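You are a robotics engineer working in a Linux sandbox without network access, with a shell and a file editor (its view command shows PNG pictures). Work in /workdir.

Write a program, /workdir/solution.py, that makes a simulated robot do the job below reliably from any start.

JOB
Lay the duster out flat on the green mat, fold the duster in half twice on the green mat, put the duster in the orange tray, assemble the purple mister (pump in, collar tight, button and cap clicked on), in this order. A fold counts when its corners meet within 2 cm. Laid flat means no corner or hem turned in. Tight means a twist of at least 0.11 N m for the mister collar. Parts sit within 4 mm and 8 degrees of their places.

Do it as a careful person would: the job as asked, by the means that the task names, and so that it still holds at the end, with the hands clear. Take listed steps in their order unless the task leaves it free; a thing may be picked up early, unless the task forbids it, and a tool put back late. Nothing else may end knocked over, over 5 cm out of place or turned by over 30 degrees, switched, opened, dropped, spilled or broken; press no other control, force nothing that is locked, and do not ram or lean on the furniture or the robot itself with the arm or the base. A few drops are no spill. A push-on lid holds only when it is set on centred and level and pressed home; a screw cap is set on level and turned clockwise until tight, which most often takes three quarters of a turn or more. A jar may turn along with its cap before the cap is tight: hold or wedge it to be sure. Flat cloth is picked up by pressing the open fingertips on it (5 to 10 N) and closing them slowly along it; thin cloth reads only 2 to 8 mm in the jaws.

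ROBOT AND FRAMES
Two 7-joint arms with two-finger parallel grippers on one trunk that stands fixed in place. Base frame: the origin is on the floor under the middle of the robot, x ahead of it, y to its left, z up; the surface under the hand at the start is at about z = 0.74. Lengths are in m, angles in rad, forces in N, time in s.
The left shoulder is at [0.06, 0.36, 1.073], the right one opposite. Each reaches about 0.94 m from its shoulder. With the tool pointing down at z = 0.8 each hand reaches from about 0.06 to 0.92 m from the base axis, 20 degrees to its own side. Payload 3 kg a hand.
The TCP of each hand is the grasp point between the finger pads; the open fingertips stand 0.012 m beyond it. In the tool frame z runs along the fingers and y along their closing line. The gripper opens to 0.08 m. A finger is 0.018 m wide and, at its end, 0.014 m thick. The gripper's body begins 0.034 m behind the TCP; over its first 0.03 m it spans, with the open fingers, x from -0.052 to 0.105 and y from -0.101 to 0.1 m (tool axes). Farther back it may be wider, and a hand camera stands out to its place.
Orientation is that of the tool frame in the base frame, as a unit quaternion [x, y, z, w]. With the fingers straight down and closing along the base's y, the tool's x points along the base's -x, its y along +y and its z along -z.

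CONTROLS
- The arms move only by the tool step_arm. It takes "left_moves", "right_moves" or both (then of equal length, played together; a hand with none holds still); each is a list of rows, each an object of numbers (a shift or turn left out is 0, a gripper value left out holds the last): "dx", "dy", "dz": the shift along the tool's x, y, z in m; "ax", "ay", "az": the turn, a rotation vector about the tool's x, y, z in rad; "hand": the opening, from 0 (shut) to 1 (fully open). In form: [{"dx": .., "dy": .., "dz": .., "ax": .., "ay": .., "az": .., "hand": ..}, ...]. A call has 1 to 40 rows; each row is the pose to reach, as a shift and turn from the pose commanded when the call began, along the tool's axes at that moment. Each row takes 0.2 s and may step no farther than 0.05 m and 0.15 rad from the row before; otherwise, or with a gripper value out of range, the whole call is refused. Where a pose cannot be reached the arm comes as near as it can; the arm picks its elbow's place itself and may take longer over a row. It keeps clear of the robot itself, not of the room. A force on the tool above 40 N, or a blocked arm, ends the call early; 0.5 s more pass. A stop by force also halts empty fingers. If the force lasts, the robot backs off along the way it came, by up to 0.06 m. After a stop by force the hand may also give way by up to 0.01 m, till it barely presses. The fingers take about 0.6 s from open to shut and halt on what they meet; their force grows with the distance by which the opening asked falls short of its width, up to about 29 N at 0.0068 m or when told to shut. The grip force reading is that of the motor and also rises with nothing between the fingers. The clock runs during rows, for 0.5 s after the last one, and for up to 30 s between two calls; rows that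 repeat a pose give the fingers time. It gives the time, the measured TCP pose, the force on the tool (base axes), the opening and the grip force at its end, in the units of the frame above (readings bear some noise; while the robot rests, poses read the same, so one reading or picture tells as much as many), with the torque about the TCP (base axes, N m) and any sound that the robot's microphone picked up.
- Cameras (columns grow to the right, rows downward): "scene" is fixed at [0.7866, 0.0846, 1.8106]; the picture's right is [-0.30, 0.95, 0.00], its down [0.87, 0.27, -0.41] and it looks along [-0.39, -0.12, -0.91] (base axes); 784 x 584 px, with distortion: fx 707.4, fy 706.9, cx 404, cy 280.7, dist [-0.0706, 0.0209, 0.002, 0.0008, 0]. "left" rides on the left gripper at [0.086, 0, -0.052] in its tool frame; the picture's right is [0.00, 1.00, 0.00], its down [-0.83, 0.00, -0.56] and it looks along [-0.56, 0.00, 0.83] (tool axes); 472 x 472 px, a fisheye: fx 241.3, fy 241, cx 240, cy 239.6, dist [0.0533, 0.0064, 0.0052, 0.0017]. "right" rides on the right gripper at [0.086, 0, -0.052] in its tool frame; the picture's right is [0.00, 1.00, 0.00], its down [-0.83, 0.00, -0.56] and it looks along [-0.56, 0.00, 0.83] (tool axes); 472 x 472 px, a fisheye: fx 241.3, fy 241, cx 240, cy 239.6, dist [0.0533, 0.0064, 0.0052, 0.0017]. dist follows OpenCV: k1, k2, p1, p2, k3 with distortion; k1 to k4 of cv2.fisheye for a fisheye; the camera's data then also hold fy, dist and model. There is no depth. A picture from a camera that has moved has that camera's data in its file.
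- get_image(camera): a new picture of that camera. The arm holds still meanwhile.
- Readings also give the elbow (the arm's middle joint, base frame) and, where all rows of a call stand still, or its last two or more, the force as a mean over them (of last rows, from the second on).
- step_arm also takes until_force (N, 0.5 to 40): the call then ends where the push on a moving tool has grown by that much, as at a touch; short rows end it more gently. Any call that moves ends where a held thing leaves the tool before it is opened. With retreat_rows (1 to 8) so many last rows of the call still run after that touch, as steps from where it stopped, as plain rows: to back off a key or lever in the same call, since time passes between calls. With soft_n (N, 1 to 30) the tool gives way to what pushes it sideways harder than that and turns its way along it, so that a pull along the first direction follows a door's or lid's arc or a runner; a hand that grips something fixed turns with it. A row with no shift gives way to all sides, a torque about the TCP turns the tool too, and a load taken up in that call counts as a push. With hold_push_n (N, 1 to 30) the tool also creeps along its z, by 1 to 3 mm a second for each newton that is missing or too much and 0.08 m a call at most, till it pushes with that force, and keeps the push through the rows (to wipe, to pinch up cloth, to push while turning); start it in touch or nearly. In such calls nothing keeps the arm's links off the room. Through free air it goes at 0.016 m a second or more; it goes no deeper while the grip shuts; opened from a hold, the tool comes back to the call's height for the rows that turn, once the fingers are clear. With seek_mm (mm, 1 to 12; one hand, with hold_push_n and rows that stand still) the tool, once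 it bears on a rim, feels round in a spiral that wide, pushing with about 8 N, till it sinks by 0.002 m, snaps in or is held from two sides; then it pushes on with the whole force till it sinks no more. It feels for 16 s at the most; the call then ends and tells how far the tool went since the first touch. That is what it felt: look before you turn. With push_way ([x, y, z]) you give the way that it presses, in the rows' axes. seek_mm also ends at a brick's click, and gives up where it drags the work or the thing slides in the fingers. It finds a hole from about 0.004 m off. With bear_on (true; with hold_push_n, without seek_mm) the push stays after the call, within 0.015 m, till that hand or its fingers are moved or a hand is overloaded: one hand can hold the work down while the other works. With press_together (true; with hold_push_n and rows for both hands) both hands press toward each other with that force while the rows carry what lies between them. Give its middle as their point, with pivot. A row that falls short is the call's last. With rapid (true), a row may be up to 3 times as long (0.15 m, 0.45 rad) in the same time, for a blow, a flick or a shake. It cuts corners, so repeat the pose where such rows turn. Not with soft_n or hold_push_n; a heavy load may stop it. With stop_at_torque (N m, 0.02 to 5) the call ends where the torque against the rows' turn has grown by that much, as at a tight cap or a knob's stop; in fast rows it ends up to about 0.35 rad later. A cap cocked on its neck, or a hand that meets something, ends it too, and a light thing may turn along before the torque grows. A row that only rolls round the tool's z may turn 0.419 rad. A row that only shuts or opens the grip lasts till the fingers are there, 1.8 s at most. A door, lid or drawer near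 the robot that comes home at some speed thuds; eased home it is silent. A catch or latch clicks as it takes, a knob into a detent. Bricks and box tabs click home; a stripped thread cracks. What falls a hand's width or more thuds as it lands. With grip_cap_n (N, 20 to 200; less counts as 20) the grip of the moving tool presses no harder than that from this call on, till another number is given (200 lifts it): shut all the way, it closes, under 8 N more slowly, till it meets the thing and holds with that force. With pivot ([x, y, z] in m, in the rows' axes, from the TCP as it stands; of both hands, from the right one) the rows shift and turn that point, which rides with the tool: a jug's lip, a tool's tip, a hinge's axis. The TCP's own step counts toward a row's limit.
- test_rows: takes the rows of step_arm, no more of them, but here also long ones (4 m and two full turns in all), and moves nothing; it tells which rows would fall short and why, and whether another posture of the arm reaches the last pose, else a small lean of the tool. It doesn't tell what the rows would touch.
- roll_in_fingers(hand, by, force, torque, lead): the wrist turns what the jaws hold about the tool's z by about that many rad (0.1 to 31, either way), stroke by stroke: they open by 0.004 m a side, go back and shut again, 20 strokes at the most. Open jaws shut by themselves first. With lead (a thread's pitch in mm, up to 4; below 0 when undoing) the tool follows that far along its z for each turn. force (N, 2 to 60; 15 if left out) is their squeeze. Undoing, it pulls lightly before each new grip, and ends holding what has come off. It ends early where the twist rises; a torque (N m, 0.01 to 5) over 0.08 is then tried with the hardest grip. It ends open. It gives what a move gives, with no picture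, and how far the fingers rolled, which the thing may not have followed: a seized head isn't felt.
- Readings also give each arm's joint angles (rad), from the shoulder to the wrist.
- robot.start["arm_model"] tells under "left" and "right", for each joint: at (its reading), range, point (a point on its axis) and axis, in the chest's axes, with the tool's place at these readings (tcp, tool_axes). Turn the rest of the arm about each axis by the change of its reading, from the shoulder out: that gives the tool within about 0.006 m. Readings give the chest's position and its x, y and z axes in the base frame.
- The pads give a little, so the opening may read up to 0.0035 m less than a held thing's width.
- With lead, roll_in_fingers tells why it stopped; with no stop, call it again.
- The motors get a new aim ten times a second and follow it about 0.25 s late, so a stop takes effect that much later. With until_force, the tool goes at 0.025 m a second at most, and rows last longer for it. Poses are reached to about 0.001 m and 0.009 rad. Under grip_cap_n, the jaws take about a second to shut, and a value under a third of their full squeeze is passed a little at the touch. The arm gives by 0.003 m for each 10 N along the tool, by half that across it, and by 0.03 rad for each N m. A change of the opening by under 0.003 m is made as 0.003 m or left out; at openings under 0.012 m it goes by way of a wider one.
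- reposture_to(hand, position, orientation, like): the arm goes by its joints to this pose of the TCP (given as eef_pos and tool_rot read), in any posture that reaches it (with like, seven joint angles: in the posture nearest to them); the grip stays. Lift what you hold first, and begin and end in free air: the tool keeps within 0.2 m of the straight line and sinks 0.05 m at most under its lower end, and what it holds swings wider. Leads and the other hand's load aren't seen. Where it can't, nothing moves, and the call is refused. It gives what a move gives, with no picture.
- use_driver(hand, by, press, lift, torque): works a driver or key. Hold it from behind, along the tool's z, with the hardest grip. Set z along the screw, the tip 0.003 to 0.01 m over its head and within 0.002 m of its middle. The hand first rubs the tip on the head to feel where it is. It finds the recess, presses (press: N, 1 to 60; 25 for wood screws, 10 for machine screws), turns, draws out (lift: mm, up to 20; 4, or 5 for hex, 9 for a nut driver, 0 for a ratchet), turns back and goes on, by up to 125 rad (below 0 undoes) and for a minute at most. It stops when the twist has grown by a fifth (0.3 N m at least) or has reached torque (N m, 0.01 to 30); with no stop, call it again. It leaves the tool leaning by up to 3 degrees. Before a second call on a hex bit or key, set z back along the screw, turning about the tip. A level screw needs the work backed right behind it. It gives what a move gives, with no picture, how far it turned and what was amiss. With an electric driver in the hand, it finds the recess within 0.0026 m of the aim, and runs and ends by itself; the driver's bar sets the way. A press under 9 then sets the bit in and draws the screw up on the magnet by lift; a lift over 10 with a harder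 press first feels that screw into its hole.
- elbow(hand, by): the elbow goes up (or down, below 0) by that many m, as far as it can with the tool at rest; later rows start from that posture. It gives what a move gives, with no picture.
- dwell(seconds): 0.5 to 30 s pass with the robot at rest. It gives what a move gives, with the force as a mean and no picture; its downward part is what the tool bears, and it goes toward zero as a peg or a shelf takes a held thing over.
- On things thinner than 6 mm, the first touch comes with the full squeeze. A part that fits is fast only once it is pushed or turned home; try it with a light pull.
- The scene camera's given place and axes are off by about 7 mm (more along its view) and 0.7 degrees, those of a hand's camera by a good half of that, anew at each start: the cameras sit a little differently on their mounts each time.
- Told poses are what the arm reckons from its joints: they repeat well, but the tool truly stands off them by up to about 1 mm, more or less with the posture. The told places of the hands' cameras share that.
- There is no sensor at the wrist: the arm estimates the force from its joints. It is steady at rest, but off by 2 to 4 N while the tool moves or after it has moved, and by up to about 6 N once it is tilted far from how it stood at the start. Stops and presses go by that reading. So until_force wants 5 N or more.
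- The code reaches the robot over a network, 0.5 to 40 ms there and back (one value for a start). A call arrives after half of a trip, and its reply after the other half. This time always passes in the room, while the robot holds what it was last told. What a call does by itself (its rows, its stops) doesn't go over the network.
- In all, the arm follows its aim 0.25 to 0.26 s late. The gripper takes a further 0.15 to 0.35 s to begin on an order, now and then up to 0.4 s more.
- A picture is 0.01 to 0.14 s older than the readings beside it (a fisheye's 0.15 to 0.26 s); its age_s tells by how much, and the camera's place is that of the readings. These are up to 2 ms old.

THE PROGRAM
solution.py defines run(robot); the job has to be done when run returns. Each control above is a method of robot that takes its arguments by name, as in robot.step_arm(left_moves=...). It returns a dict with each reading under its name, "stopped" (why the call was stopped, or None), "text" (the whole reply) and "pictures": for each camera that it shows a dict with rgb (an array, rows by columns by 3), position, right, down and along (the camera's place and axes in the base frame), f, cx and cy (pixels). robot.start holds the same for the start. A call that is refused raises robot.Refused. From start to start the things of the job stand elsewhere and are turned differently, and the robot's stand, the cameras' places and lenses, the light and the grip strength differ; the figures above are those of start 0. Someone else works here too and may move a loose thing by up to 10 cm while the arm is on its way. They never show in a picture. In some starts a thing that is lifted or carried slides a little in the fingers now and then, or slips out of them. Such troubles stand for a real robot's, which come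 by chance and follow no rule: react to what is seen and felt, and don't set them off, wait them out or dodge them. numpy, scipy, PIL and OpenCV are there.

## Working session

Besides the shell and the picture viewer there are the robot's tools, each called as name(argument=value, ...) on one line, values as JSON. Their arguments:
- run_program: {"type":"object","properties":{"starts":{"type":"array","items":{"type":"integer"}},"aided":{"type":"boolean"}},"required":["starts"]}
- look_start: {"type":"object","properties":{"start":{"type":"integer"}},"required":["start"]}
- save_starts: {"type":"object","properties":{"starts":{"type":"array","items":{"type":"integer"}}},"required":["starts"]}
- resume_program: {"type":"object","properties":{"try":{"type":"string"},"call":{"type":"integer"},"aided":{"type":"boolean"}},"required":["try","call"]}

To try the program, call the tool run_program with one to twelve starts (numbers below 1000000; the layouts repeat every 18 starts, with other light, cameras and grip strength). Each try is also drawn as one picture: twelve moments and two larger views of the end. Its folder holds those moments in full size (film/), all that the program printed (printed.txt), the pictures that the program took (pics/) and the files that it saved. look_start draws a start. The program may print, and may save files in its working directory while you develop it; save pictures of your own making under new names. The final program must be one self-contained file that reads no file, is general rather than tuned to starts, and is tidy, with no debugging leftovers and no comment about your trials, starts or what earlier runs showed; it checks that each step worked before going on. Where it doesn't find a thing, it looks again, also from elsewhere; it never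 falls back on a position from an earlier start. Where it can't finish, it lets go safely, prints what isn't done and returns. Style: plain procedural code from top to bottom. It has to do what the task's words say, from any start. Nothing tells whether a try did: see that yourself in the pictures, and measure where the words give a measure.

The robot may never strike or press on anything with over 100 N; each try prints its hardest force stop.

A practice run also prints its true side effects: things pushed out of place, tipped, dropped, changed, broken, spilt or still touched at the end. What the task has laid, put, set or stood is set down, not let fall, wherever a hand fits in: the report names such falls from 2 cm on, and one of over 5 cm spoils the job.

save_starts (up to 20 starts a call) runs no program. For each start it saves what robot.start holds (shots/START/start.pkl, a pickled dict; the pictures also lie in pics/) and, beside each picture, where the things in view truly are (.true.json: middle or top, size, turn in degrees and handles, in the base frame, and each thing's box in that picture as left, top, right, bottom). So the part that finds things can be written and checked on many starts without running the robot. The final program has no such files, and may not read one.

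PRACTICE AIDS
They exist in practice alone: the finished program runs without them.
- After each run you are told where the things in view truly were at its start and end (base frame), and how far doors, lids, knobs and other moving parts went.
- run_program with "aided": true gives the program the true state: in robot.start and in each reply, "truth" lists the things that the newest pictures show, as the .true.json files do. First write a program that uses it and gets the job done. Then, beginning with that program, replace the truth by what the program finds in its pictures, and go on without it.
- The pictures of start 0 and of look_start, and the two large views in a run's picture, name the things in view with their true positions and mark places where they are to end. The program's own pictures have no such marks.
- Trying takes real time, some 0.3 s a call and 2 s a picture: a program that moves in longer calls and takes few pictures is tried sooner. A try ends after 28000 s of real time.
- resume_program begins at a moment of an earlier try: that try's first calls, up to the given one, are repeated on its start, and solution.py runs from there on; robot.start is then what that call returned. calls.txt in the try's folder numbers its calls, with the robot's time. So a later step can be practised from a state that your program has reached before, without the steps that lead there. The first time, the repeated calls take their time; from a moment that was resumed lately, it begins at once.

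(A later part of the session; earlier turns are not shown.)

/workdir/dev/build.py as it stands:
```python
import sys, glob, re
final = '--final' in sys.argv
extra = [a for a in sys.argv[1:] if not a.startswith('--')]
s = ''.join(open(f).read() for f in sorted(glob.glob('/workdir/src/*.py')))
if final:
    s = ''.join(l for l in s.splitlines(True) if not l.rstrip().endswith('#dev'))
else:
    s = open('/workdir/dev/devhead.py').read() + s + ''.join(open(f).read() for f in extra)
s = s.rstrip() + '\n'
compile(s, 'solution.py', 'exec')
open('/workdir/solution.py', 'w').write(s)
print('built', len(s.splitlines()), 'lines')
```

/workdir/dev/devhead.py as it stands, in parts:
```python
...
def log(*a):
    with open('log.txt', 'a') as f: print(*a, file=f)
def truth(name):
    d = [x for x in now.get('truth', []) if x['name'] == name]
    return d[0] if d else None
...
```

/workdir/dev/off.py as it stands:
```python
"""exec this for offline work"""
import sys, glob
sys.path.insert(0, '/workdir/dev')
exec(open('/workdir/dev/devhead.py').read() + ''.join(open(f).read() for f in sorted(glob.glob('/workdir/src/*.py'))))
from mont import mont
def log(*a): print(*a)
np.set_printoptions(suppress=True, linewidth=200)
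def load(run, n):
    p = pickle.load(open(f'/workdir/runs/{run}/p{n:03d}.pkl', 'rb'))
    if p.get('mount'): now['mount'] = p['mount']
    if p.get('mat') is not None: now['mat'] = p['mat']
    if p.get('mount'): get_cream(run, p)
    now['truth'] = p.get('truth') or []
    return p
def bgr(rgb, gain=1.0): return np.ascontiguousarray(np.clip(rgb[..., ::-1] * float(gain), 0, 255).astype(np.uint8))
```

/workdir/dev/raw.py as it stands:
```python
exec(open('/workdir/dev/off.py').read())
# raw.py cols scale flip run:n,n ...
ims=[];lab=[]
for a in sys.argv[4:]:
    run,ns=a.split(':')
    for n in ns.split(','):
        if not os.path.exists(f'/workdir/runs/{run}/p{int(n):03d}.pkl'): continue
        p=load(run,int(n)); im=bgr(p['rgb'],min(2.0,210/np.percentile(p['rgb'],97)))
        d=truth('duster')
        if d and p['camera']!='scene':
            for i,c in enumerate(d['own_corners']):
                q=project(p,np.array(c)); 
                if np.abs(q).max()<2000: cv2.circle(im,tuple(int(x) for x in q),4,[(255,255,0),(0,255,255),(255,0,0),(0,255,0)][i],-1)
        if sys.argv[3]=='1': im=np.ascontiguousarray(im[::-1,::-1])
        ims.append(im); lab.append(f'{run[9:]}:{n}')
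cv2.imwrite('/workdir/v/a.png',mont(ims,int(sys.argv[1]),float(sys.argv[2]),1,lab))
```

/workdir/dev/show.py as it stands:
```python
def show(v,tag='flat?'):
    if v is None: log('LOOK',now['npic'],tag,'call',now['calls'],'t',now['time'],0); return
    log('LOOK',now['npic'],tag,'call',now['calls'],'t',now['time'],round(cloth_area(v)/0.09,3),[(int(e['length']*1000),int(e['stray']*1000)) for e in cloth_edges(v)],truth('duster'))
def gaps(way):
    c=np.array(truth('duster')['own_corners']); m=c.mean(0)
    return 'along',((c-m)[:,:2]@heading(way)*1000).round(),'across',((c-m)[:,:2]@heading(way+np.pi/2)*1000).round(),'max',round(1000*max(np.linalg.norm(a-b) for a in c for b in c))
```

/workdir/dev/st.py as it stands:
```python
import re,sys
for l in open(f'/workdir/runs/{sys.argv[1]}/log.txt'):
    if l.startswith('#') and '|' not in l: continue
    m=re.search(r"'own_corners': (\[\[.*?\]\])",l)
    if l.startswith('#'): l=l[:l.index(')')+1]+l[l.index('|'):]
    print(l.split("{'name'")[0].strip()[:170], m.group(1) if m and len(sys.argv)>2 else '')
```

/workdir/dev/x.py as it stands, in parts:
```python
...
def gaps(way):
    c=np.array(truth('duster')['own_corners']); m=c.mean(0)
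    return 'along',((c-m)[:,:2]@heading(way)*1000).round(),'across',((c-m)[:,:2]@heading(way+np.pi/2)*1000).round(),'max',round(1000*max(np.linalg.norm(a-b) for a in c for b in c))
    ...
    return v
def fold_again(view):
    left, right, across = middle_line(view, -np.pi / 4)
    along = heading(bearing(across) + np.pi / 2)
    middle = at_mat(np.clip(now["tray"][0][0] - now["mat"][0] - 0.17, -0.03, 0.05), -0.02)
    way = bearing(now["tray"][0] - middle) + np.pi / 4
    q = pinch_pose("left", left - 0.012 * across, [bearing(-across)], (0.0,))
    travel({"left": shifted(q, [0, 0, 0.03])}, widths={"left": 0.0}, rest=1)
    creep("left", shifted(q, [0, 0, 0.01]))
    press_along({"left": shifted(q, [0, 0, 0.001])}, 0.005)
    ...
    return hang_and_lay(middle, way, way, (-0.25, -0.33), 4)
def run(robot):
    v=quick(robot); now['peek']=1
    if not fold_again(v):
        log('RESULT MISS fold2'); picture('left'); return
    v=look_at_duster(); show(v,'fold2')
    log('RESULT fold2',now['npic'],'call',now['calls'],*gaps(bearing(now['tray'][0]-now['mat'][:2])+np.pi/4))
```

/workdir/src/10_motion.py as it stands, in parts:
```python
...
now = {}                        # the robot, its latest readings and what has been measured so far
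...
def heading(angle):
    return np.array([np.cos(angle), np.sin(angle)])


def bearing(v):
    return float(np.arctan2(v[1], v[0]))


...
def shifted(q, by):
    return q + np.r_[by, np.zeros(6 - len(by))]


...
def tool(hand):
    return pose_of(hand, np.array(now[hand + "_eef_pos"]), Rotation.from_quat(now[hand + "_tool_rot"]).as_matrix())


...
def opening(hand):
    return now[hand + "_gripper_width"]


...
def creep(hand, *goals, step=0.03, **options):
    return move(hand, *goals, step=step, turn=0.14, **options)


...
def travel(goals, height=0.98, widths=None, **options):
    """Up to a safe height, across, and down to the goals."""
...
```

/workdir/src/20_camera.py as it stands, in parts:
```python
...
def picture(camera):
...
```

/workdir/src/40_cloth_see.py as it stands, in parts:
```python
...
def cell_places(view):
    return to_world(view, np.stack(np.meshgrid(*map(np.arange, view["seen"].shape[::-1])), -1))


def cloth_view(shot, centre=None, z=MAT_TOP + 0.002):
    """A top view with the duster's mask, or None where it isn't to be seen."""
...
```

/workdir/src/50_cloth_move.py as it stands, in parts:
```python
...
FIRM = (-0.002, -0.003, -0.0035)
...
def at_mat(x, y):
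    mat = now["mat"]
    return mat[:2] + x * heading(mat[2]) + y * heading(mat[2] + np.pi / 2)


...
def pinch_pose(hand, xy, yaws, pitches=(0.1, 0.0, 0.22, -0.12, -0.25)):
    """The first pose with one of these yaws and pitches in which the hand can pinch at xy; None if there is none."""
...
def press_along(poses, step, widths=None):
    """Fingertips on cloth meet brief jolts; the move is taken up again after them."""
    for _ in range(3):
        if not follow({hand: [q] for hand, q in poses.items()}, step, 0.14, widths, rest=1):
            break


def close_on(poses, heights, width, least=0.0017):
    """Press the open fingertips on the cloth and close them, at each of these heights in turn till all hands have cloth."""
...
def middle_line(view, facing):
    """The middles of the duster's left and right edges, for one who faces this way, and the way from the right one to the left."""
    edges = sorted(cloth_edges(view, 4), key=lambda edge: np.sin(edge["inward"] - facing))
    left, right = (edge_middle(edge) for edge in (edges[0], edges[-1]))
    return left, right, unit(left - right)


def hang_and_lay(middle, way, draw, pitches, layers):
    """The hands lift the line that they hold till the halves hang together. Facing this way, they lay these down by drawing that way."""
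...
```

```bash
cd /workdir; ls runs | tail -1; python3 dev/st.py 066_start9 c | sed -n '/fold1/,$p' | cut -c1-260; grep -E "^(PUSH|BARED|NECK)" runs/066_start9/log.txt | cut -c1-200; python3 dev/raw.py 4 0.8 1 066_start9:3,4,5,6,7,8,10,11
```

```text
066_start9
LOOK 2 fold1 call 22 t 267.7 0.521 [(154, 1), (305, 2), (152, 3), (306, 3)] [[0.761, 0.068, 0.75], [0.758, 0.067, 0.748], [0.545, 0.274, 0.744], [0.551, 0.275, 0.749]]
PUSH 3 [0.3, 0.1, 1.8] [1.9, 1.1, 0.6] along [-139. -147.  149.  137.] across [-4.  0.  5. -1.] max 296 [[0.755, 0.075, 0.747], [0.757, 0.067, 0.749], [0.545, 0.273, 0.744], [0.558, 0.269, 0.75]]
BARED 4 [-0.0054 -0.0061 -0.0062] along [-139. -147.  149.  136.] across [-4. -0.  5. -1.] max 296 [[0.754, 0.075, 0.747], [0.757, 0.067, 0.749], [0.545, 0.273, 0.744], [0.558, 0.268, 0.749]]
PINCH -0.002 [('left', 0.7565, 0.0022, 4.3)] 
NECK 5 along [-132. -136.  136.  132.] across [-3.  1.  2. -0.] max 272 [[0.754, 0.083, 0.748], [0.754, 0.078, 0.748], [0.561, 0.27, 0.744], [0.566, 0.268, 0.748]]
PINCH -0.002 [('right', 0.7594, 0.0022, 2.6)] 
NECK 6 0.0022 along [-133. -135.  136.  131.] across [-1.  0. -1.  2.] max 271 [[0.75, 0.078, 0.749], [0.75, 0.076, 0.748], [0.56, 0.269, 0.744], [0.561, 0.263, 0.75]]
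SLACK 0.0022 0.0022 along [ 25.  17. -15. -27.] across [ -2.   5.   9. -12.] max 53 [[0.673, 0.147, 0.778], [0.672, 0.157, 0.776], [0.652, 0.183, 0.771], [0.629, 0.177, 0.773]]
TAUT 0.1255 0.147 [-2.0, -1.1, -0.2] [2.2, 2.1, -1.1] 0.0022 0.0022 
HANGS 8 along [ 19.  25.  -6. -38.] across [ -9.   7.  16. -14.] max 67 [[0.658, 0.142, 0.773], [0.674, 0.149, 0.775], [0.658, 0.178, 0.769], [0.614, 0.179, 0.774]]
READY None 0.0022 0.0022 [[0.52, 0.167, 0.748], [0.531, 0.182, 0.75], [0.502, 0.2, 0.745], [0.464, 0.179, 0.75]]
LAID None 0.0022 0.0024 [0.1, 0.2, 0.3] [-1.3, 0.4, 2.9] [[0.535, 0.158, 0.744], [0.54, 0.173, 0.744], [0.535, 0.189, 0.744], [0.526, 0.161, 0.751]]
LOOK 11 fold2 call 60 t 318.5 0.275 [(161, 10), (154, 4), (148, 1), (148, 4)] [[0.535, 0.159, 0.744], [0.54, 0.173, 0.744], [0.534, 0.19, 0.744], [0.525, 0.161, 0.752]]
RESULT fold2 11 call 60 along [ 6.  5. -7. -4.] across [-10.   5.  18. -12.] max 31 
PUSH 3 [0.3, 0.1, 1.8] [1.9, 1.1, 0.6] along [-139. -147.  149.  137.] across [-4.  0.  5. -1.] max 296 {'name': 'duster', 'centre': [0.603, 0.12, 0.747], 'corners': [[0.447, 0.173, 0.754], [0.658, -0
BARED 4 [-0.0054 -0.0061 -0.0062] along [-139. -147.  149.  136.] across [-4. -0.  5. -1.] max 296 {'name': 'duster', 'centre': [0.604, 0.12, 0.747], 'corners': [[0.447, 0.174, 0.754], [0.658, -0.037,
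NECK 5 along [-132. -136.  136.  132.] across [-3.  1.  2. -0.] max 272 {'name': 'duster', 'centre': [0.606, 0.121, 0.747], 'corners': [[0.451, 0.176, 0.749], [0.661, -0.033, 0.748], [0.754, 0.078, 0.
NECK 6 0.0022 along [-133. -135.  136.  131.] across [-1.  0. -1.  2.] max 271 {'name': 'duster', 'centre': [0.604, 0.12, 0.748], 'corners': [[0.456, 0.163, 0.751], [0.647, -0.028, 0.748], [0.75, 0.07
```

View /workdir/v/a.png

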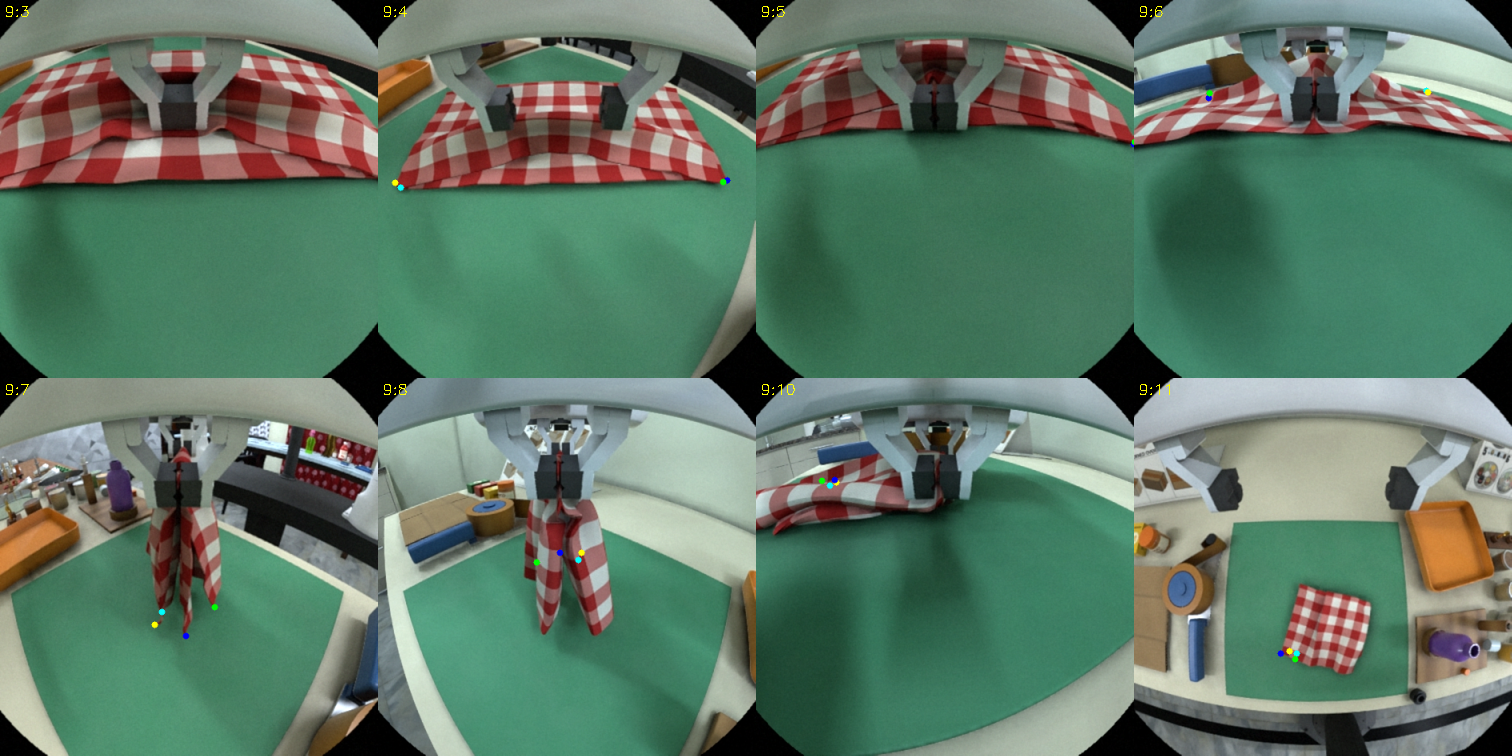

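```bash
cd /workdir; python3 - <<'EOF'
s=open('dev/e35.py').read()
a=s.index('def fold_again'); b=s.index('def run(')
new='''def edge_before(hand, spot, outward):
    """Where the outline passes this spot, as the hand over it sees it."""
    view = cloth_view(picture(hand))
    if view is None:
        return spot
    places = cell_places(view)[view["mask"]] - spot
    aside = places @ [-outward[1], outward[0]]
    reach = [(places[np.abs(aside - side) < 0.005] @ outward).max(initial=-0.02) for side in (-0.029, 0.029)]
    log("EDGE", now["npic"], hand, np.round(reach, 4))  #dev
    return spot + np.clip(np.mean(reach), -0.015, 0.015) * outward
def fold_again(view):
    left, right, across = middle_line(view, -np.pi / 4)
    along = heading(bearing(across) + np.pi / 2)
    middle = at_mat(np.clip(now["tray"][0][0] - now["mat"][0] - 0.17, -0.03, 0.05), -0.02)
    way = bearing(now["tray"][0] - middle) + np.pi / 4
    q = pinch_pose("left", left - 0.012 * across, [bearing(-across)], (0.0,))
    travel({"left": shifted(q, [0, 0, 0.03])}, widths={"left": 0.0}, rest=1)
    creep("left", shifted(q, [0, 0, 0.01]))
    press_along({"left": shifted(q, [0, 0, 0.001])}, 0.005)
    f0 = now['left_force']
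    press_along({"left": shifted(q, np.r_[-0.024 * across, 0.001])}, 0.008)
    log("PUSH", now["npic"], f0, now["left_force"], *gaps(bearing(along)), truth("duster"))
    creep("left", shifted(tool("left"), [0, 0, 0.02]), shifted(q, [0, 0, 0.04]), width=0.045, rest=2)
    spot = edge_before("left", left, across) - 0.002 * across
    q = pinch_pose("left", spot, [bearing(-across)], (0.0,))
    creep("left", shifted(q, [0, 0, 0.02]), shifted(q, [0, 0, 0.012]))
    if not close_on({"left": q}, FIRM, 0.045):
        return False
    picture("left"); log("NECK", now["npic"], *gaps(bearing(along)), truth("duster"))
    creep("left", pinch_pose("left", spot, [bearing(-across)], (-0.2,)) + [0, 0, 0.002, 0, 0, 0])
    fold = pinch_pose("right", right, [bearing(across)], (-0.1,))
    travel({"right": shifted(fold, np.r_[-0.08 * across, 0.06])}, widths={"right": 0.045}, rest=1)
    creep("right", shifted(fold, np.r_[-0.01 * across, 0.04]), rest=2)
    fold = pinch_pose("right", edge_before("right", right, -across) + 0.004 * across, [bearing(across)], (-0.1,))
    creep("right", shifted(fold, [0, 0, 0.02]), shifted(fold, [0, 0, 0.012]))
    if not close_on({"right": fold}, FIRM, 0.045):
        return False
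    picture("right"); log("NECK", now["npic"], opening('left'), *gaps(bearing(along)), truth("duster"))
    return hang_and_lay(middle, way, way, (-0.15, -0.15), 4)
'''
open('dev/e35.py','w').write(s[:a]+new+s[b:])
EOF
cat dev/show.py dev/mh.py dev/e35.py > dev/x.py; python3 dev/build.py dev/x.py
cat > dev/f3.sh <<'EOF'
cd /workdir; r=$1; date; python3 dev/st.py $r c | sed -n '/fold1/,$p' | cut -c1-230; grep -E "^(EDGE)" runs/$r/log.txt | cut -c1-200; python3 dev/raw.py 4 0.8 1 $r:${2:-3,4,5,6,7,8,10,11}
EOF
chmod +x dev/f3.sh
```

```text
built 1897 lines
```

resume_program(try="050_start9", call=153, aided=true)

```text
start 9: the program ran to its end; ended at 299 s after 54 calls; force stops 0; side effects: duster is still touched; picture: runs/067_start9/film.png
truly, at the start (base frame, m): duster middle [0.632, 0.084, 0.76], its own corners [[0.596, 0.028, 0.744], [0.551, 0.072, 0.774], [0.686, 0.109, 0.744], [0.741, 0.04, 0.744]], 24% lying open; green mat top [0.625, 0.118, 0.743], turned 90.0 degrees; duster tray top [0.766, -0.209, 0.744], turned -81.0 degrees; mister pump middle [0.559, -0.285, 0.817], turned -90.0 degrees; mister collar middle [0.422, -0.099, 0.752], turned 136.0 degrees; spray button middle [0.459, -0.221, 0.756], turned 178.0 degrees; mister cap middle [0.508, -0.305, 0.762], turned -110.0 degrees; salt pot middle [0.555, -0.375, 0.767], turned 90.0 degrees; turmeric pot middle [0.475, -0.375, 0.767], turned 90.0 degrees; coriander pot middle [0.635, -0.375, 0.767], turned 90.0 degrees; pepper pot middle [0.555, -0.457, 0.767], turned 90.0 degrees; cardamom pot middle [0.475, -0.457, 0.767], turned 90.0 degrees; mister bottle middle [0.54, -0.138, 0.81], turned -90.0 degrees; chilli pot middle [0.635, -0.457, 0.767], turned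 90.0 degrees; mister board middle [0.525, -0.2, 0.786], turned -90.0 degrees; cumin pot middle [0.715, -0.375, 0.767], turned 90.0 degrees
truly, at the end (base frame, m): duster middle [0.607, 0.122, 0.747], its own corners [[0.755, 0.081, 0.748], [0.754, 0.078, 0.747], [0.564, 0.271, 0.744], [0.565, 0.27, 0.748]], 48% lying open; green mat top [0.625, 0.118, 0.743], turned 90.0 degrees; duster tray top [0.766, -0.209, 0.744], turned -81.0 degrees; mister pump middle [0.559, -0.285, 0.817], turned -90.0 degrees; mister collar middle [0.422, -0.099, 0.752], turned 136.0 degrees; spray button middle [0.459, -0.221, 0.756], turned 178.0 degrees; mister cap middle [0.508, -0.305, 0.762], turned -110.0 degrees; mister bottle middle [0.54, -0.138, 0.81], turned -90.0 degrees; blue tape gun middle [0.618, 0.384, 0.769], turned 0.0 degrees; mister board middle [0.525, -0.2, 0.786], turned -90.0 degrees; orange tray middle [0.766, -0.209, 0.757], turned -81.0 degrees; brown carton right top flap middle [0.67, 0.54, 0.744], turned to -0.0 degrees (shut 90.0, open 0.0); brown carton right wall middle [0.585, 0.54, 0.744], turned to 2.0 degrees (shut 90.0, open 0.0); brown carton back top flap middle [0.674, 0.57, 0.751], turned to 0.0 degrees (shut 90.0, open 0.0); brown carton right bottom flap middle [0.5, 0.54, 0.744], turned to -0.0 degrees (shut 90.0, open 0.0); brown carton back wall middle [0.585, 0.57, 0.751], turned to 178.0 degrees (shut 90.0, open 0.0)
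truly, parts that move: brown carton right wall turns from 90 (shut) to 0 (open) degrees: 2 at the start, 2 to 2 on the way, 2 at the end; brown carton right top flap turns from 90 (shut) to 0 (open) degrees: -0 at the start, -0 to -0 on the way, -0 at the end; brown carton right bottom flap turns from 90 (shut) to 0 (open) degrees: -0 at the start, -0 to -0 on the way, -0 at the end; brown carton back wall turns from 90 (shut) to 0 (open) degrees: 178 at the start, 178 to 178 on the way, 178 at the end; brown carton back bottom flap turns from 90 (shut) to 0 (open) degrees: 0 at the start, 0 to 0 on the way, 0 at the end; brown carton back top flap turns from 90 (shut) to 0 (open) degrees: 0 at the start, 0 to 0 on the way, 0 at the end
```

```bash
cd /workdir; dev/f3.sh 067_start9
```

```text
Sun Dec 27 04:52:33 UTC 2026
LOOK 2 fold1 call 22 t 264.5 0.519 [(154, 3), (304, 2), (151, 2), (306, 2)] [[0.76, 0.068, 0.75], [0.758, 0.065, 0.748], [0.548, 0.276, 0.744], [0.551, 0.274, 0.748]]
PUSH 2 [0.2, 1.0, 1.7] [1.3, 1.7, 1.4] along [-143. -148.  149.  142.] across [-4. -0.  3.  1.] max 297 [[0.756, 0.071, 0.748], [0.757, 0.065, 0.749], [0.548, 0.276, 0.744], [0.554, 0.272, 0.749]]
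EDGE 3 left [-0.0024 -0.0041] 
PINCH -0.002 [('left', 0.7566, 0.0022, 4.6)] 
NECK 4 along [-134. -136.  136.  134.] across [-3.  0.  2.  1.] max 273 [[0.756, 0.08, 0.748], [0.755, 0.076, 0.747], [0.564, 0.271, 0.744], [0.566, 0.27, 0.748]]
EDGE 5 right [-0.0103 -0.0106] 
#39 t=285.5 (3s)| right hand out of reach, approached as far as the arm can: row 1 (row 1: the arm would meet the other arm; short by 0.009 m and 0.0 rad) 
#40 t=286.2 (3s)| right hand out of reach, approached as far as the arm can: row 1 (row 1: the arm would meet the other arm; short by 0.004 m and 0.0 rad) 
#41 t=286.9 (2s)| right hand out of reach, approached as far as the arm can: row 1 (row 1: the arm would meet the other arm; short by 0.005 m and 0.0 rad) 
#42 t=287.6 (2s)| right hand out of reach, approached as far as the arm can: row 1 (row 1: the arm would meet the other arm; short by 0.005 m and 0.0 rad) 
PINCH -0.002 [('right', 0.7917, 0.0, -1.5)] 
#45 t=291.3 (3s)| right hand out of reach, approached as far as the arm can: row 1 (row 1: the arm would meet the other arm; short by 0.005 m and 0.0 rad) 
#46 t=292.0 (3s)| right hand out of reach, approached as far as the arm can: row 1 (row 1: the arm would meet the other arm; short by 0.005 m and 0.0 rad) 
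#47 t=292.7 (3s)| right hand out of reach, approached as far as the arm can: row 1 (row 1: the arm would meet the other arm; short by 0.005 m and 0.0 rad) 
PINCH -0.003 [('right', 0.7918, 0.0, -1.6)] 
#50 t=296.1 (2s)| right hand out of reach, approached as far as the arm can: row 1 (row 1: the arm would meet the other arm; short by 0.005 m and 0.0 rad) 
#51 t=296.8 (2s)| right hand out of reach, approached as far as the arm can: row 1 (row 1: the arm would meet the other arm; short by 0.005 m and 0.0 rad) 
#52 t=297.5 (2s)| right hand out of reach, approached as far as the arm can: row 1 (row 1: the arm would meet the other arm; short by 0.005 m and 0.0 rad) 
PINCH -0.0035 [('right', 0.7917, 0.0, -1.6)] 
RESULT MISS fold2 
EDGE 3 left [-0.0024 -0.0041]
EDGE 5 right [-0.0103 -0.0106]
```

View /workdir/v/a.png

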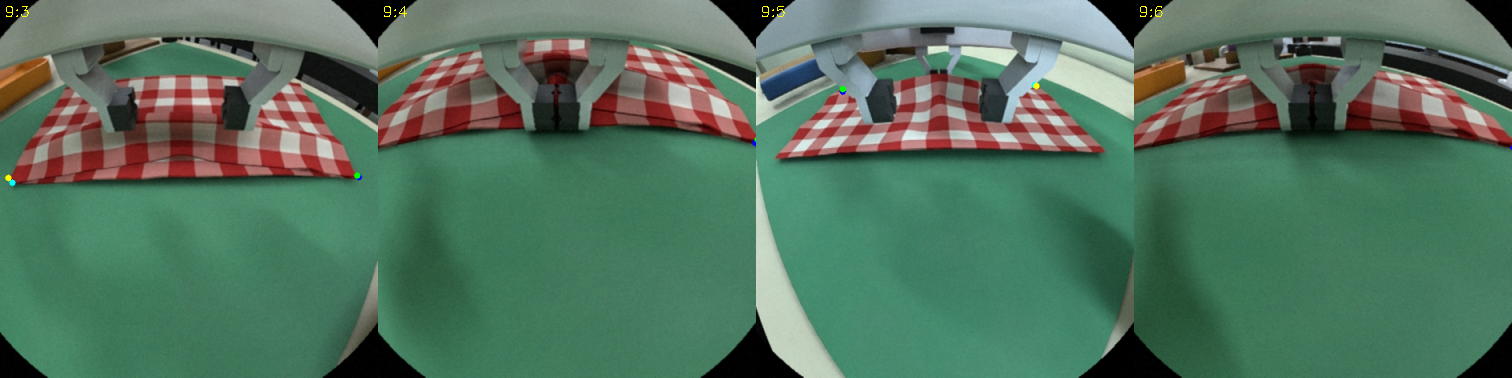

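```bash
cd /workdir; sed -i 's/(-0.2,)) + \[0, 0, 0.002/(-0.33,)) + [0, 0, 0.002/; s/\[bearing(across)\], (-0.1,))/[bearing(across)], (-0.18,))/g; s/(-0.15, -0.15), 4)/(-0.28, -0.22), 4)/' dev/e35.py; grep -n "0.33\|0.18\|0.28" dev/e35.py; cat dev/show.py dev/mh.py dev/e35.py > dev/x.py; python3 dev/build.py dev/x.py
```

```text
37:    creep("left", pinch_pose("left", spot, [bearing(-across)], (-0.33,)) + [0, 0, 0.002, 0, 0, 0])
38:    fold = pinch_pose("right", right, [bearing(across)], (-0.18,))
41:    fold = pinch_pose("right", edge_before("right", right, -across) + 0.004 * across, [bearing(across)], (-0.18,))
46:    return hang_and_lay(middle, way, way, (-0.28, -0.22), 4)
built 1897 lines
```

resume_program(try="050_start9", call=153, aided=true)

```text
start 9: the program ran to its end; ended at 296 s after 39 calls; force stops 0; side effects: duster is still touched; picture: runs/068_start9/film.png
truly, at the start (base frame, m): duster middle [0.632, 0.084, 0.76], its own corners [[0.596, 0.028, 0.744], [0.551, 0.072, 0.774], [0.686, 0.109, 0.744], [0.741, 0.04, 0.744]], 24% lying open; green mat top [0.625, 0.118, 0.743], turned 90.0 degrees; duster tray top [0.766, -0.209, 0.744], turned -81.0 degrees; mister pump middle [0.559, -0.285, 0.817], turned -90.0 degrees; mister collar middle [0.422, -0.099, 0.752], turned 136.0 degrees; spray button middle [0.459, -0.221, 0.756], turned 178.0 degrees; mister cap middle [0.508, -0.305, 0.762], turned -110.0 degrees; salt pot middle [0.555, -0.375, 0.767], turned 90.0 degrees; turmeric pot middle [0.475, -0.375, 0.767], turned 90.0 degrees; coriander pot middle [0.635, -0.375, 0.767], turned 90.0 degrees; pepper pot middle [0.555, -0.457, 0.767], turned 90.0 degrees; cardamom pot middle [0.475, -0.457, 0.767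], turned 90.0 degrees; mister bottle middle [0.54, -0.138, 0.81], turned -90.0 degrees; chilli pot middle [0.635, -0.457, 0.767], turned 90.0 degrees; mister board middle [0.525, -0.2, 0.786], turned -90.0 degrees; cumin pot middle [0.715, -0.375, 0.767], turned 90.0 degrees
truly, at the end (base frame, m): duster middle [0.607, 0.123, 0.746], its own corners [[0.753, 0.095, 0.744], [0.759, 0.066, 0.749], [0.552, 0.275, 0.744], [0.557, 0.272, 0.748]], 50% lying open; green mat top [0.625, 0.118, 0.743], turned 90.0 degrees; duster tray top [0.766, -0.209, 0.744], turned -81.0 degrees; mister pump middle [0.559, -0.285, 0.817], turned -90.0 degrees; mister collar middle [0.422, -0.099, 0.752], turned 136.0 degrees; spray button middle [0.459, -0.221, 0.756], turned 178.0 degrees; mister cap middle [0.508, -0.305, 0.762], turned -110.0 degrees; blue tape gun middle [0.618, 0.384, 0.769], turned 0.0 degrees; turmeric pot middle [0.475, -0.375, 0.767], turned 90.0 degrees; mister bottle middle [0.54, -0.138, 0.81], turned -90.0 degrees; salt pot middle [0.555, -0.375, 0.767], turned 90.0 degrees; cardamom pot middle [0.475, -0.457, 0.767], turned 90.0 degrees; mister board middle [0.525, -0.2, 0.786], turned -90.0 degrees; brown carton right top flap middle [0.67, 0.54, 0.744], turned to -0.0 degrees (shut 90.0, open 0.0); brown carton right wall middle [0.585, 0.54, 0.744], turned to 2.0 degrees (shut 90.0, open 0.0); pepper pot middle [0.555, -0.457, 0.767], turned 90.0 degrees
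truly, parts that move: brown carton right wall turns from 90 (shut) to 0 (open) degrees: 2 at the start, 2 to 2 on the way, 2 at the end; brown carton right top flap turns from 90 (shut) to 0 (open) degrees: -0 at the start, -0 to -0 on the way, -0 at the end; brown carton right bottom flap turns from 90 (shut) to 0 (open) degrees: -0 at the start, -0 to -0 on the way, -0 at the end; brown carton back wall turns from 90 (shut) to 0 (open) degrees: 178 at the start, 178 to 178 on the way, 178 at the end; brown carton back bottom flap turns from 90 (shut) to 0 (open) degrees: 0 at the start, 0 to 0 on the way, 0 at the end; brown carton back top flap turns from 90 (shut) to 0 (open) degrees: 0 at the start, 0 to 0 on the way, 0 at the end
```

```bash
cd /workdir; dev/f3.sh 068_start9
```

```text
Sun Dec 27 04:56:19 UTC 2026
LOOK 2 fold1 call 22 t 264.4 0.52 [(153, 1), (305, 2), (152, 3), (306, 3)] [[0.763, 0.069, 0.749], [0.761, 0.066, 0.748], [0.55, 0.276, 0.744], [0.553, 0.276, 0.748]]
PUSH 2 [0.2, 1.1, 1.6] [1.8, 1.4, 1.4] along [-144. -148.  149.  142.] across [-3.  1.  3. -0.] max 297 [[0.76, 0.072, 0.748], [0.76, 0.066, 0.748], [0.55, 0.276, 0.744], [0.557, 0.273, 0.748]]
EDGE 3 left [-0.0028 -0.0045] 
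PINCH -0.002 [('left', 0.7572, 0.0, 4.3)] 
PINCH -0.003 [('left', 0.757, 0.0, 8.0)] 
PINCH -0.0035 [('left', 0.7568, 0.0011, 12.7)] 
RESULT MISS fold2 
EDGE 3 left [-0.0028 -0.0045]
```

View /workdir/v/a.png

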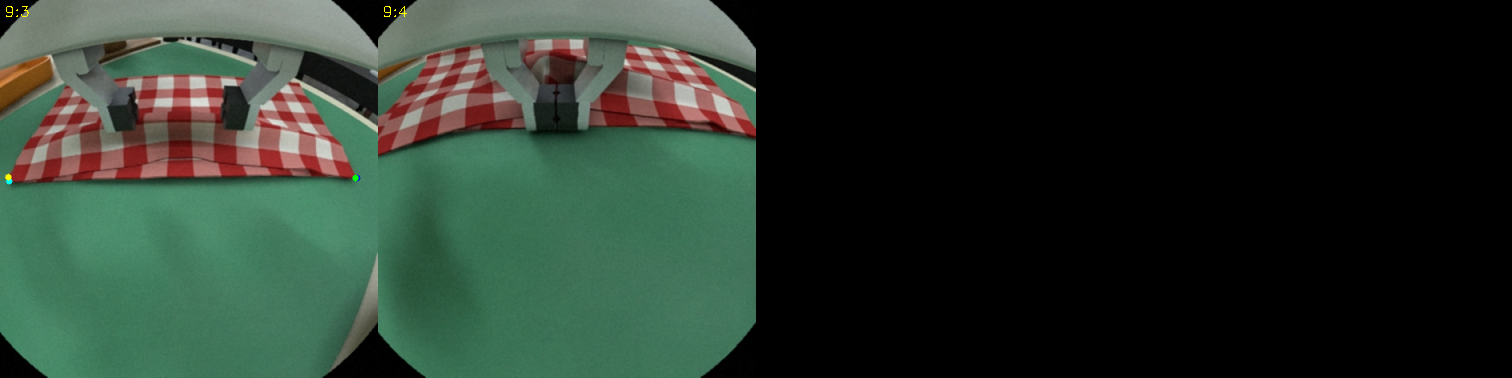

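```bash
cd /workdir; python3 - <<'EOF'
s=open('dev/e35.py').read()
s=s.replace("-0.024 * across, 0.001","-0.027 * across, 0.001")
s=s.replace('''left, across) - 0.002 * across
    q = pinch_pose("left", spot, [bearing(-across)], (0.0,))''','''left, across) - 0.004 * across
    q = shifted(pinch_pose("left", spot, [bearing(-across)], (0.12,)), [0, 0, -0.001])''')
s=s.replace('close_on({"right": fold}','close_on({"right": shifted(fold, [0, 0, -0.0005])}')
open('dev/e35.py','w').write(s)
EOF
cat dev/show.py dev/mh.py dev/e35.py > dev/x.py; python3 dev/build.py dev/x.py
```

```text
built 1897 lines
```

resume_program(try="050_start9", call=153, aided=true)

```text
start 9: the program ran to its end; ended at 315 s after 61 calls; force stops 0; side effects: none; picture: runs/069_start9/film.png
truly, at the start (base frame, m): duster middle [0.632, 0.084, 0.76], its own corners [[0.596, 0.028, 0.744], [0.551, 0.072, 0.774], [0.686, 0.109, 0.744], [0.741, 0.04, 0.744]], 24% lying open; green mat top [0.625, 0.118, 0.743], turned 90.0 degrees; duster tray top [0.766, -0.209, 0.744], turned -81.0 degrees; mister pump middle [0.559, -0.285, 0.817], turned -90.0 degrees; mister collar middle [0.422, -0.099, 0.752], turned 136.0 degrees; spray button middle [0.459, -0.221, 0.756], turned 178.0 degrees; mister cap middle [0.508, -0.305, 0.762], turned -110.0 degrees; salt pot middle [0.555, -0.375, 0.767], turned 90.0 degrees; turmeric pot middle [0.475, -0.375, 0.767], turned 90.0 degrees; coriander pot middle [0.635, -0.375, 0.767], turned 90.0 degrees; pepper pot middle [0.555, -0.457, 0.767], turned 90.0 degrees; cardamom pot middle [0.475, -0.457, 0.767], turned 90.0 degrees; mister bottle middle [0.54, -0.138, 0.81], turned -90.0 degrees; chilli pot middle [0.635,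 -0.457, 0.767], turned 90.0 degrees; mister board middle [0.525, -0.2, 0.786], turned -90.0 degrees; cumin pot middle [0.715, -0.375, 0.767], turned 90.0 degrees
truly, at the end (base frame, m): duster middle [0.588, 0.093, 0.752], its own corners [[0.554, 0.174, 0.744], [0.543, 0.18, 0.744], [0.534, 0.185, 0.749], [0.52, 0.153, 0.75]], 26% lying open; green mat top [0.625, 0.118, 0.743], turned 90.0 degrees; duster tray top [0.766, -0.209, 0.744], turned -81.0 degrees; mister pump middle [0.559, -0.285, 0.817], turned -90.0 degrees; mister collar middle [0.422, -0.099, 0.752], turned 136.0 degrees; spray button middle [0.459, -0.221, 0.756], turned 178.0 degrees; mister cap middle [0.508, -0.305, 0.762], turned -110.0 degrees; turmeric pot middle [0.475, -0.375, 0.767], turned 90.0 degrees; mister bottle middle [0.54, -0.138, 0.81], turned -90.0 degrees; salt pot middle [0.555, -0.375, 0.767], turned 90.0 degrees; cardamom pot middle [0.475, -0.457, 0.767], turned 90.0 degrees; mister board middle [0.525, -0.2, 0.786], turned -90.0 degrees; pepper pot middle [0.555, -0.457, 0.767], turned 90.0 degrees; coriander pot middle [0.635, -0.375, 0.767], turned 90.0 degrees; blue tape gun middle [0.618, 0.384, 0.769], turned 0.0 degrees; chilli pot middle [0.635, -0.457, 0.767], turned 90.0 degrees
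truly, parts that move: brown carton right wall turns from 90 (shut) to 0 (open) degrees: 2 at the start, 2 to 2 on the way, 2 at the end; brown carton right top flap turns from 90 (shut) to 0 (open) degrees: -0 at the start, -0 to -0 on the way, -0 at the end; brown carton right bottom flap turns from 90 (shut) to 0 (open) degrees: -0 at the start, -0 to -0 on the way, -0 at the end; brown carton back wall turns from 90 (shut) to 0 (open) degrees: 178 at the start, 178 to 178 on the way, 178 at the end; brown carton back bottom flap turns from 90 (shut) to 0 (open) degrees: 0 at the start, 0 to 0 on the way, 0 at the end; brown carton back top flap turns from 90 (shut) to 0 (open) degrees: 0 at the start, 0 to 0 on the way, 0 at the end
```

```bash
cd /workdir; dev/f3.sh 069_start9
```

```text
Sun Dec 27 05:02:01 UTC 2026
LOOK 2 fold1 call 22 t 267.0 0.522 [(154, 2), (306, 3), (151, 4), (306, 3)] [[0.763, 0.066, 0.75], [0.759, 0.065, 0.748], [0.547, 0.274, 0.744], [0.553, 0.274, 0.747]]
PUSH 2 [0.8, 0.7, 2.0] [0.9, 0.2, -0.2] along [-142. -146.  150.  139.] across [-3.  0.  4. -2.] max 296 [[0.758, 0.071, 0.748], [0.759, 0.066, 0.748], [0.547, 0.273, 0.744], [0.559, 0.269, 0.748]]
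EDGE 3 left [-0.0044 -0.0058] 
PINCH -0.002 [('left', 0.7575, 0.0024, 4.8)] 
NECK 4 along [-133. -131.  134.  131.] across [-3. -1.  4.  1.] max 267 [[0.757, 0.085, 0.75], [0.754, 0.085, 0.748], [0.563, 0.269, 0.744], [0.567, 0.269, 0.747]]
EDGE 5 right [-0.0106 -0.0106] 
PINCH -0.002 [('right', 0.7584, 0.0029, 6.2)] 
NECK 6 0.0024 along [-134. -131.  135.  130.] across [-2. -3.  1.  5.] max 269 [[0.753, 0.079, 0.75], [0.751, 0.082, 0.748], [0.561, 0.267, 0.744], [0.561, 0.261, 0.749]]
SLACK 0.0024 0.0021 along [ 33.  28.  -4. -58.] across [-1. -6. 10. -3.] max 91 [[0.68, 0.135, 0.78], [0.673, 0.135, 0.779], [0.661, 0.169, 0.771], [0.614, 0.198, 0.781]]
#44 t=295.8 (9s)| stopped in row 4 (left hand): the force on the tool changed by as much as was asked; the commanded pose now lies on the row's line, as far along as the  
TAUT 0.1246 0.1431 [-1.9, -0.4, -0.6] [2.8, 2.1, -1.2] 0.0024 0.0022 
HANGS 8 along [ 24.  22. -10. -36.] across [  3.   6.  12. -21.] max 65 [[0.673, 0.145, 0.784], [0.674, 0.149, 0.775], [0.656, 0.175, 0.769], [0.614, 0.17, 0.771]]
READY None 0.0024 0.0022 [[0.528, 0.183, 0.759], [0.528, 0.183, 0.751], [0.501, 0.197, 0.745], [0.466, 0.177, 0.747]]
LAID None 0.0024 0.0022 [0.0, 1.0, 1.2] [-0.3, 0.1, -1.0] [[0.554, 0.173, 0.744], [0.543, 0.18, 0.744], [0.534, 0.185, 0.748], [0.52, 0.152, 0.75]]
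LOOK 11 fold2 call 61 t 315.3 0.277 [(163, 3), (157, 6), (150, 1), (151, 8)] [[0.554, 0.174, 0.744], [0.543, 0.18, 0.744], [0.534, 0.185, 0.749], [0.52, 0.153, 0.75]]
RESULT fold2 11 call 61 along [15.  2. -8. -9.] across [  7.   8.  10. -25.] max 40 
EDGE 3 left [-0.0044 -0.0058]
EDGE 5 right [-0.0106 -0.0106]
```

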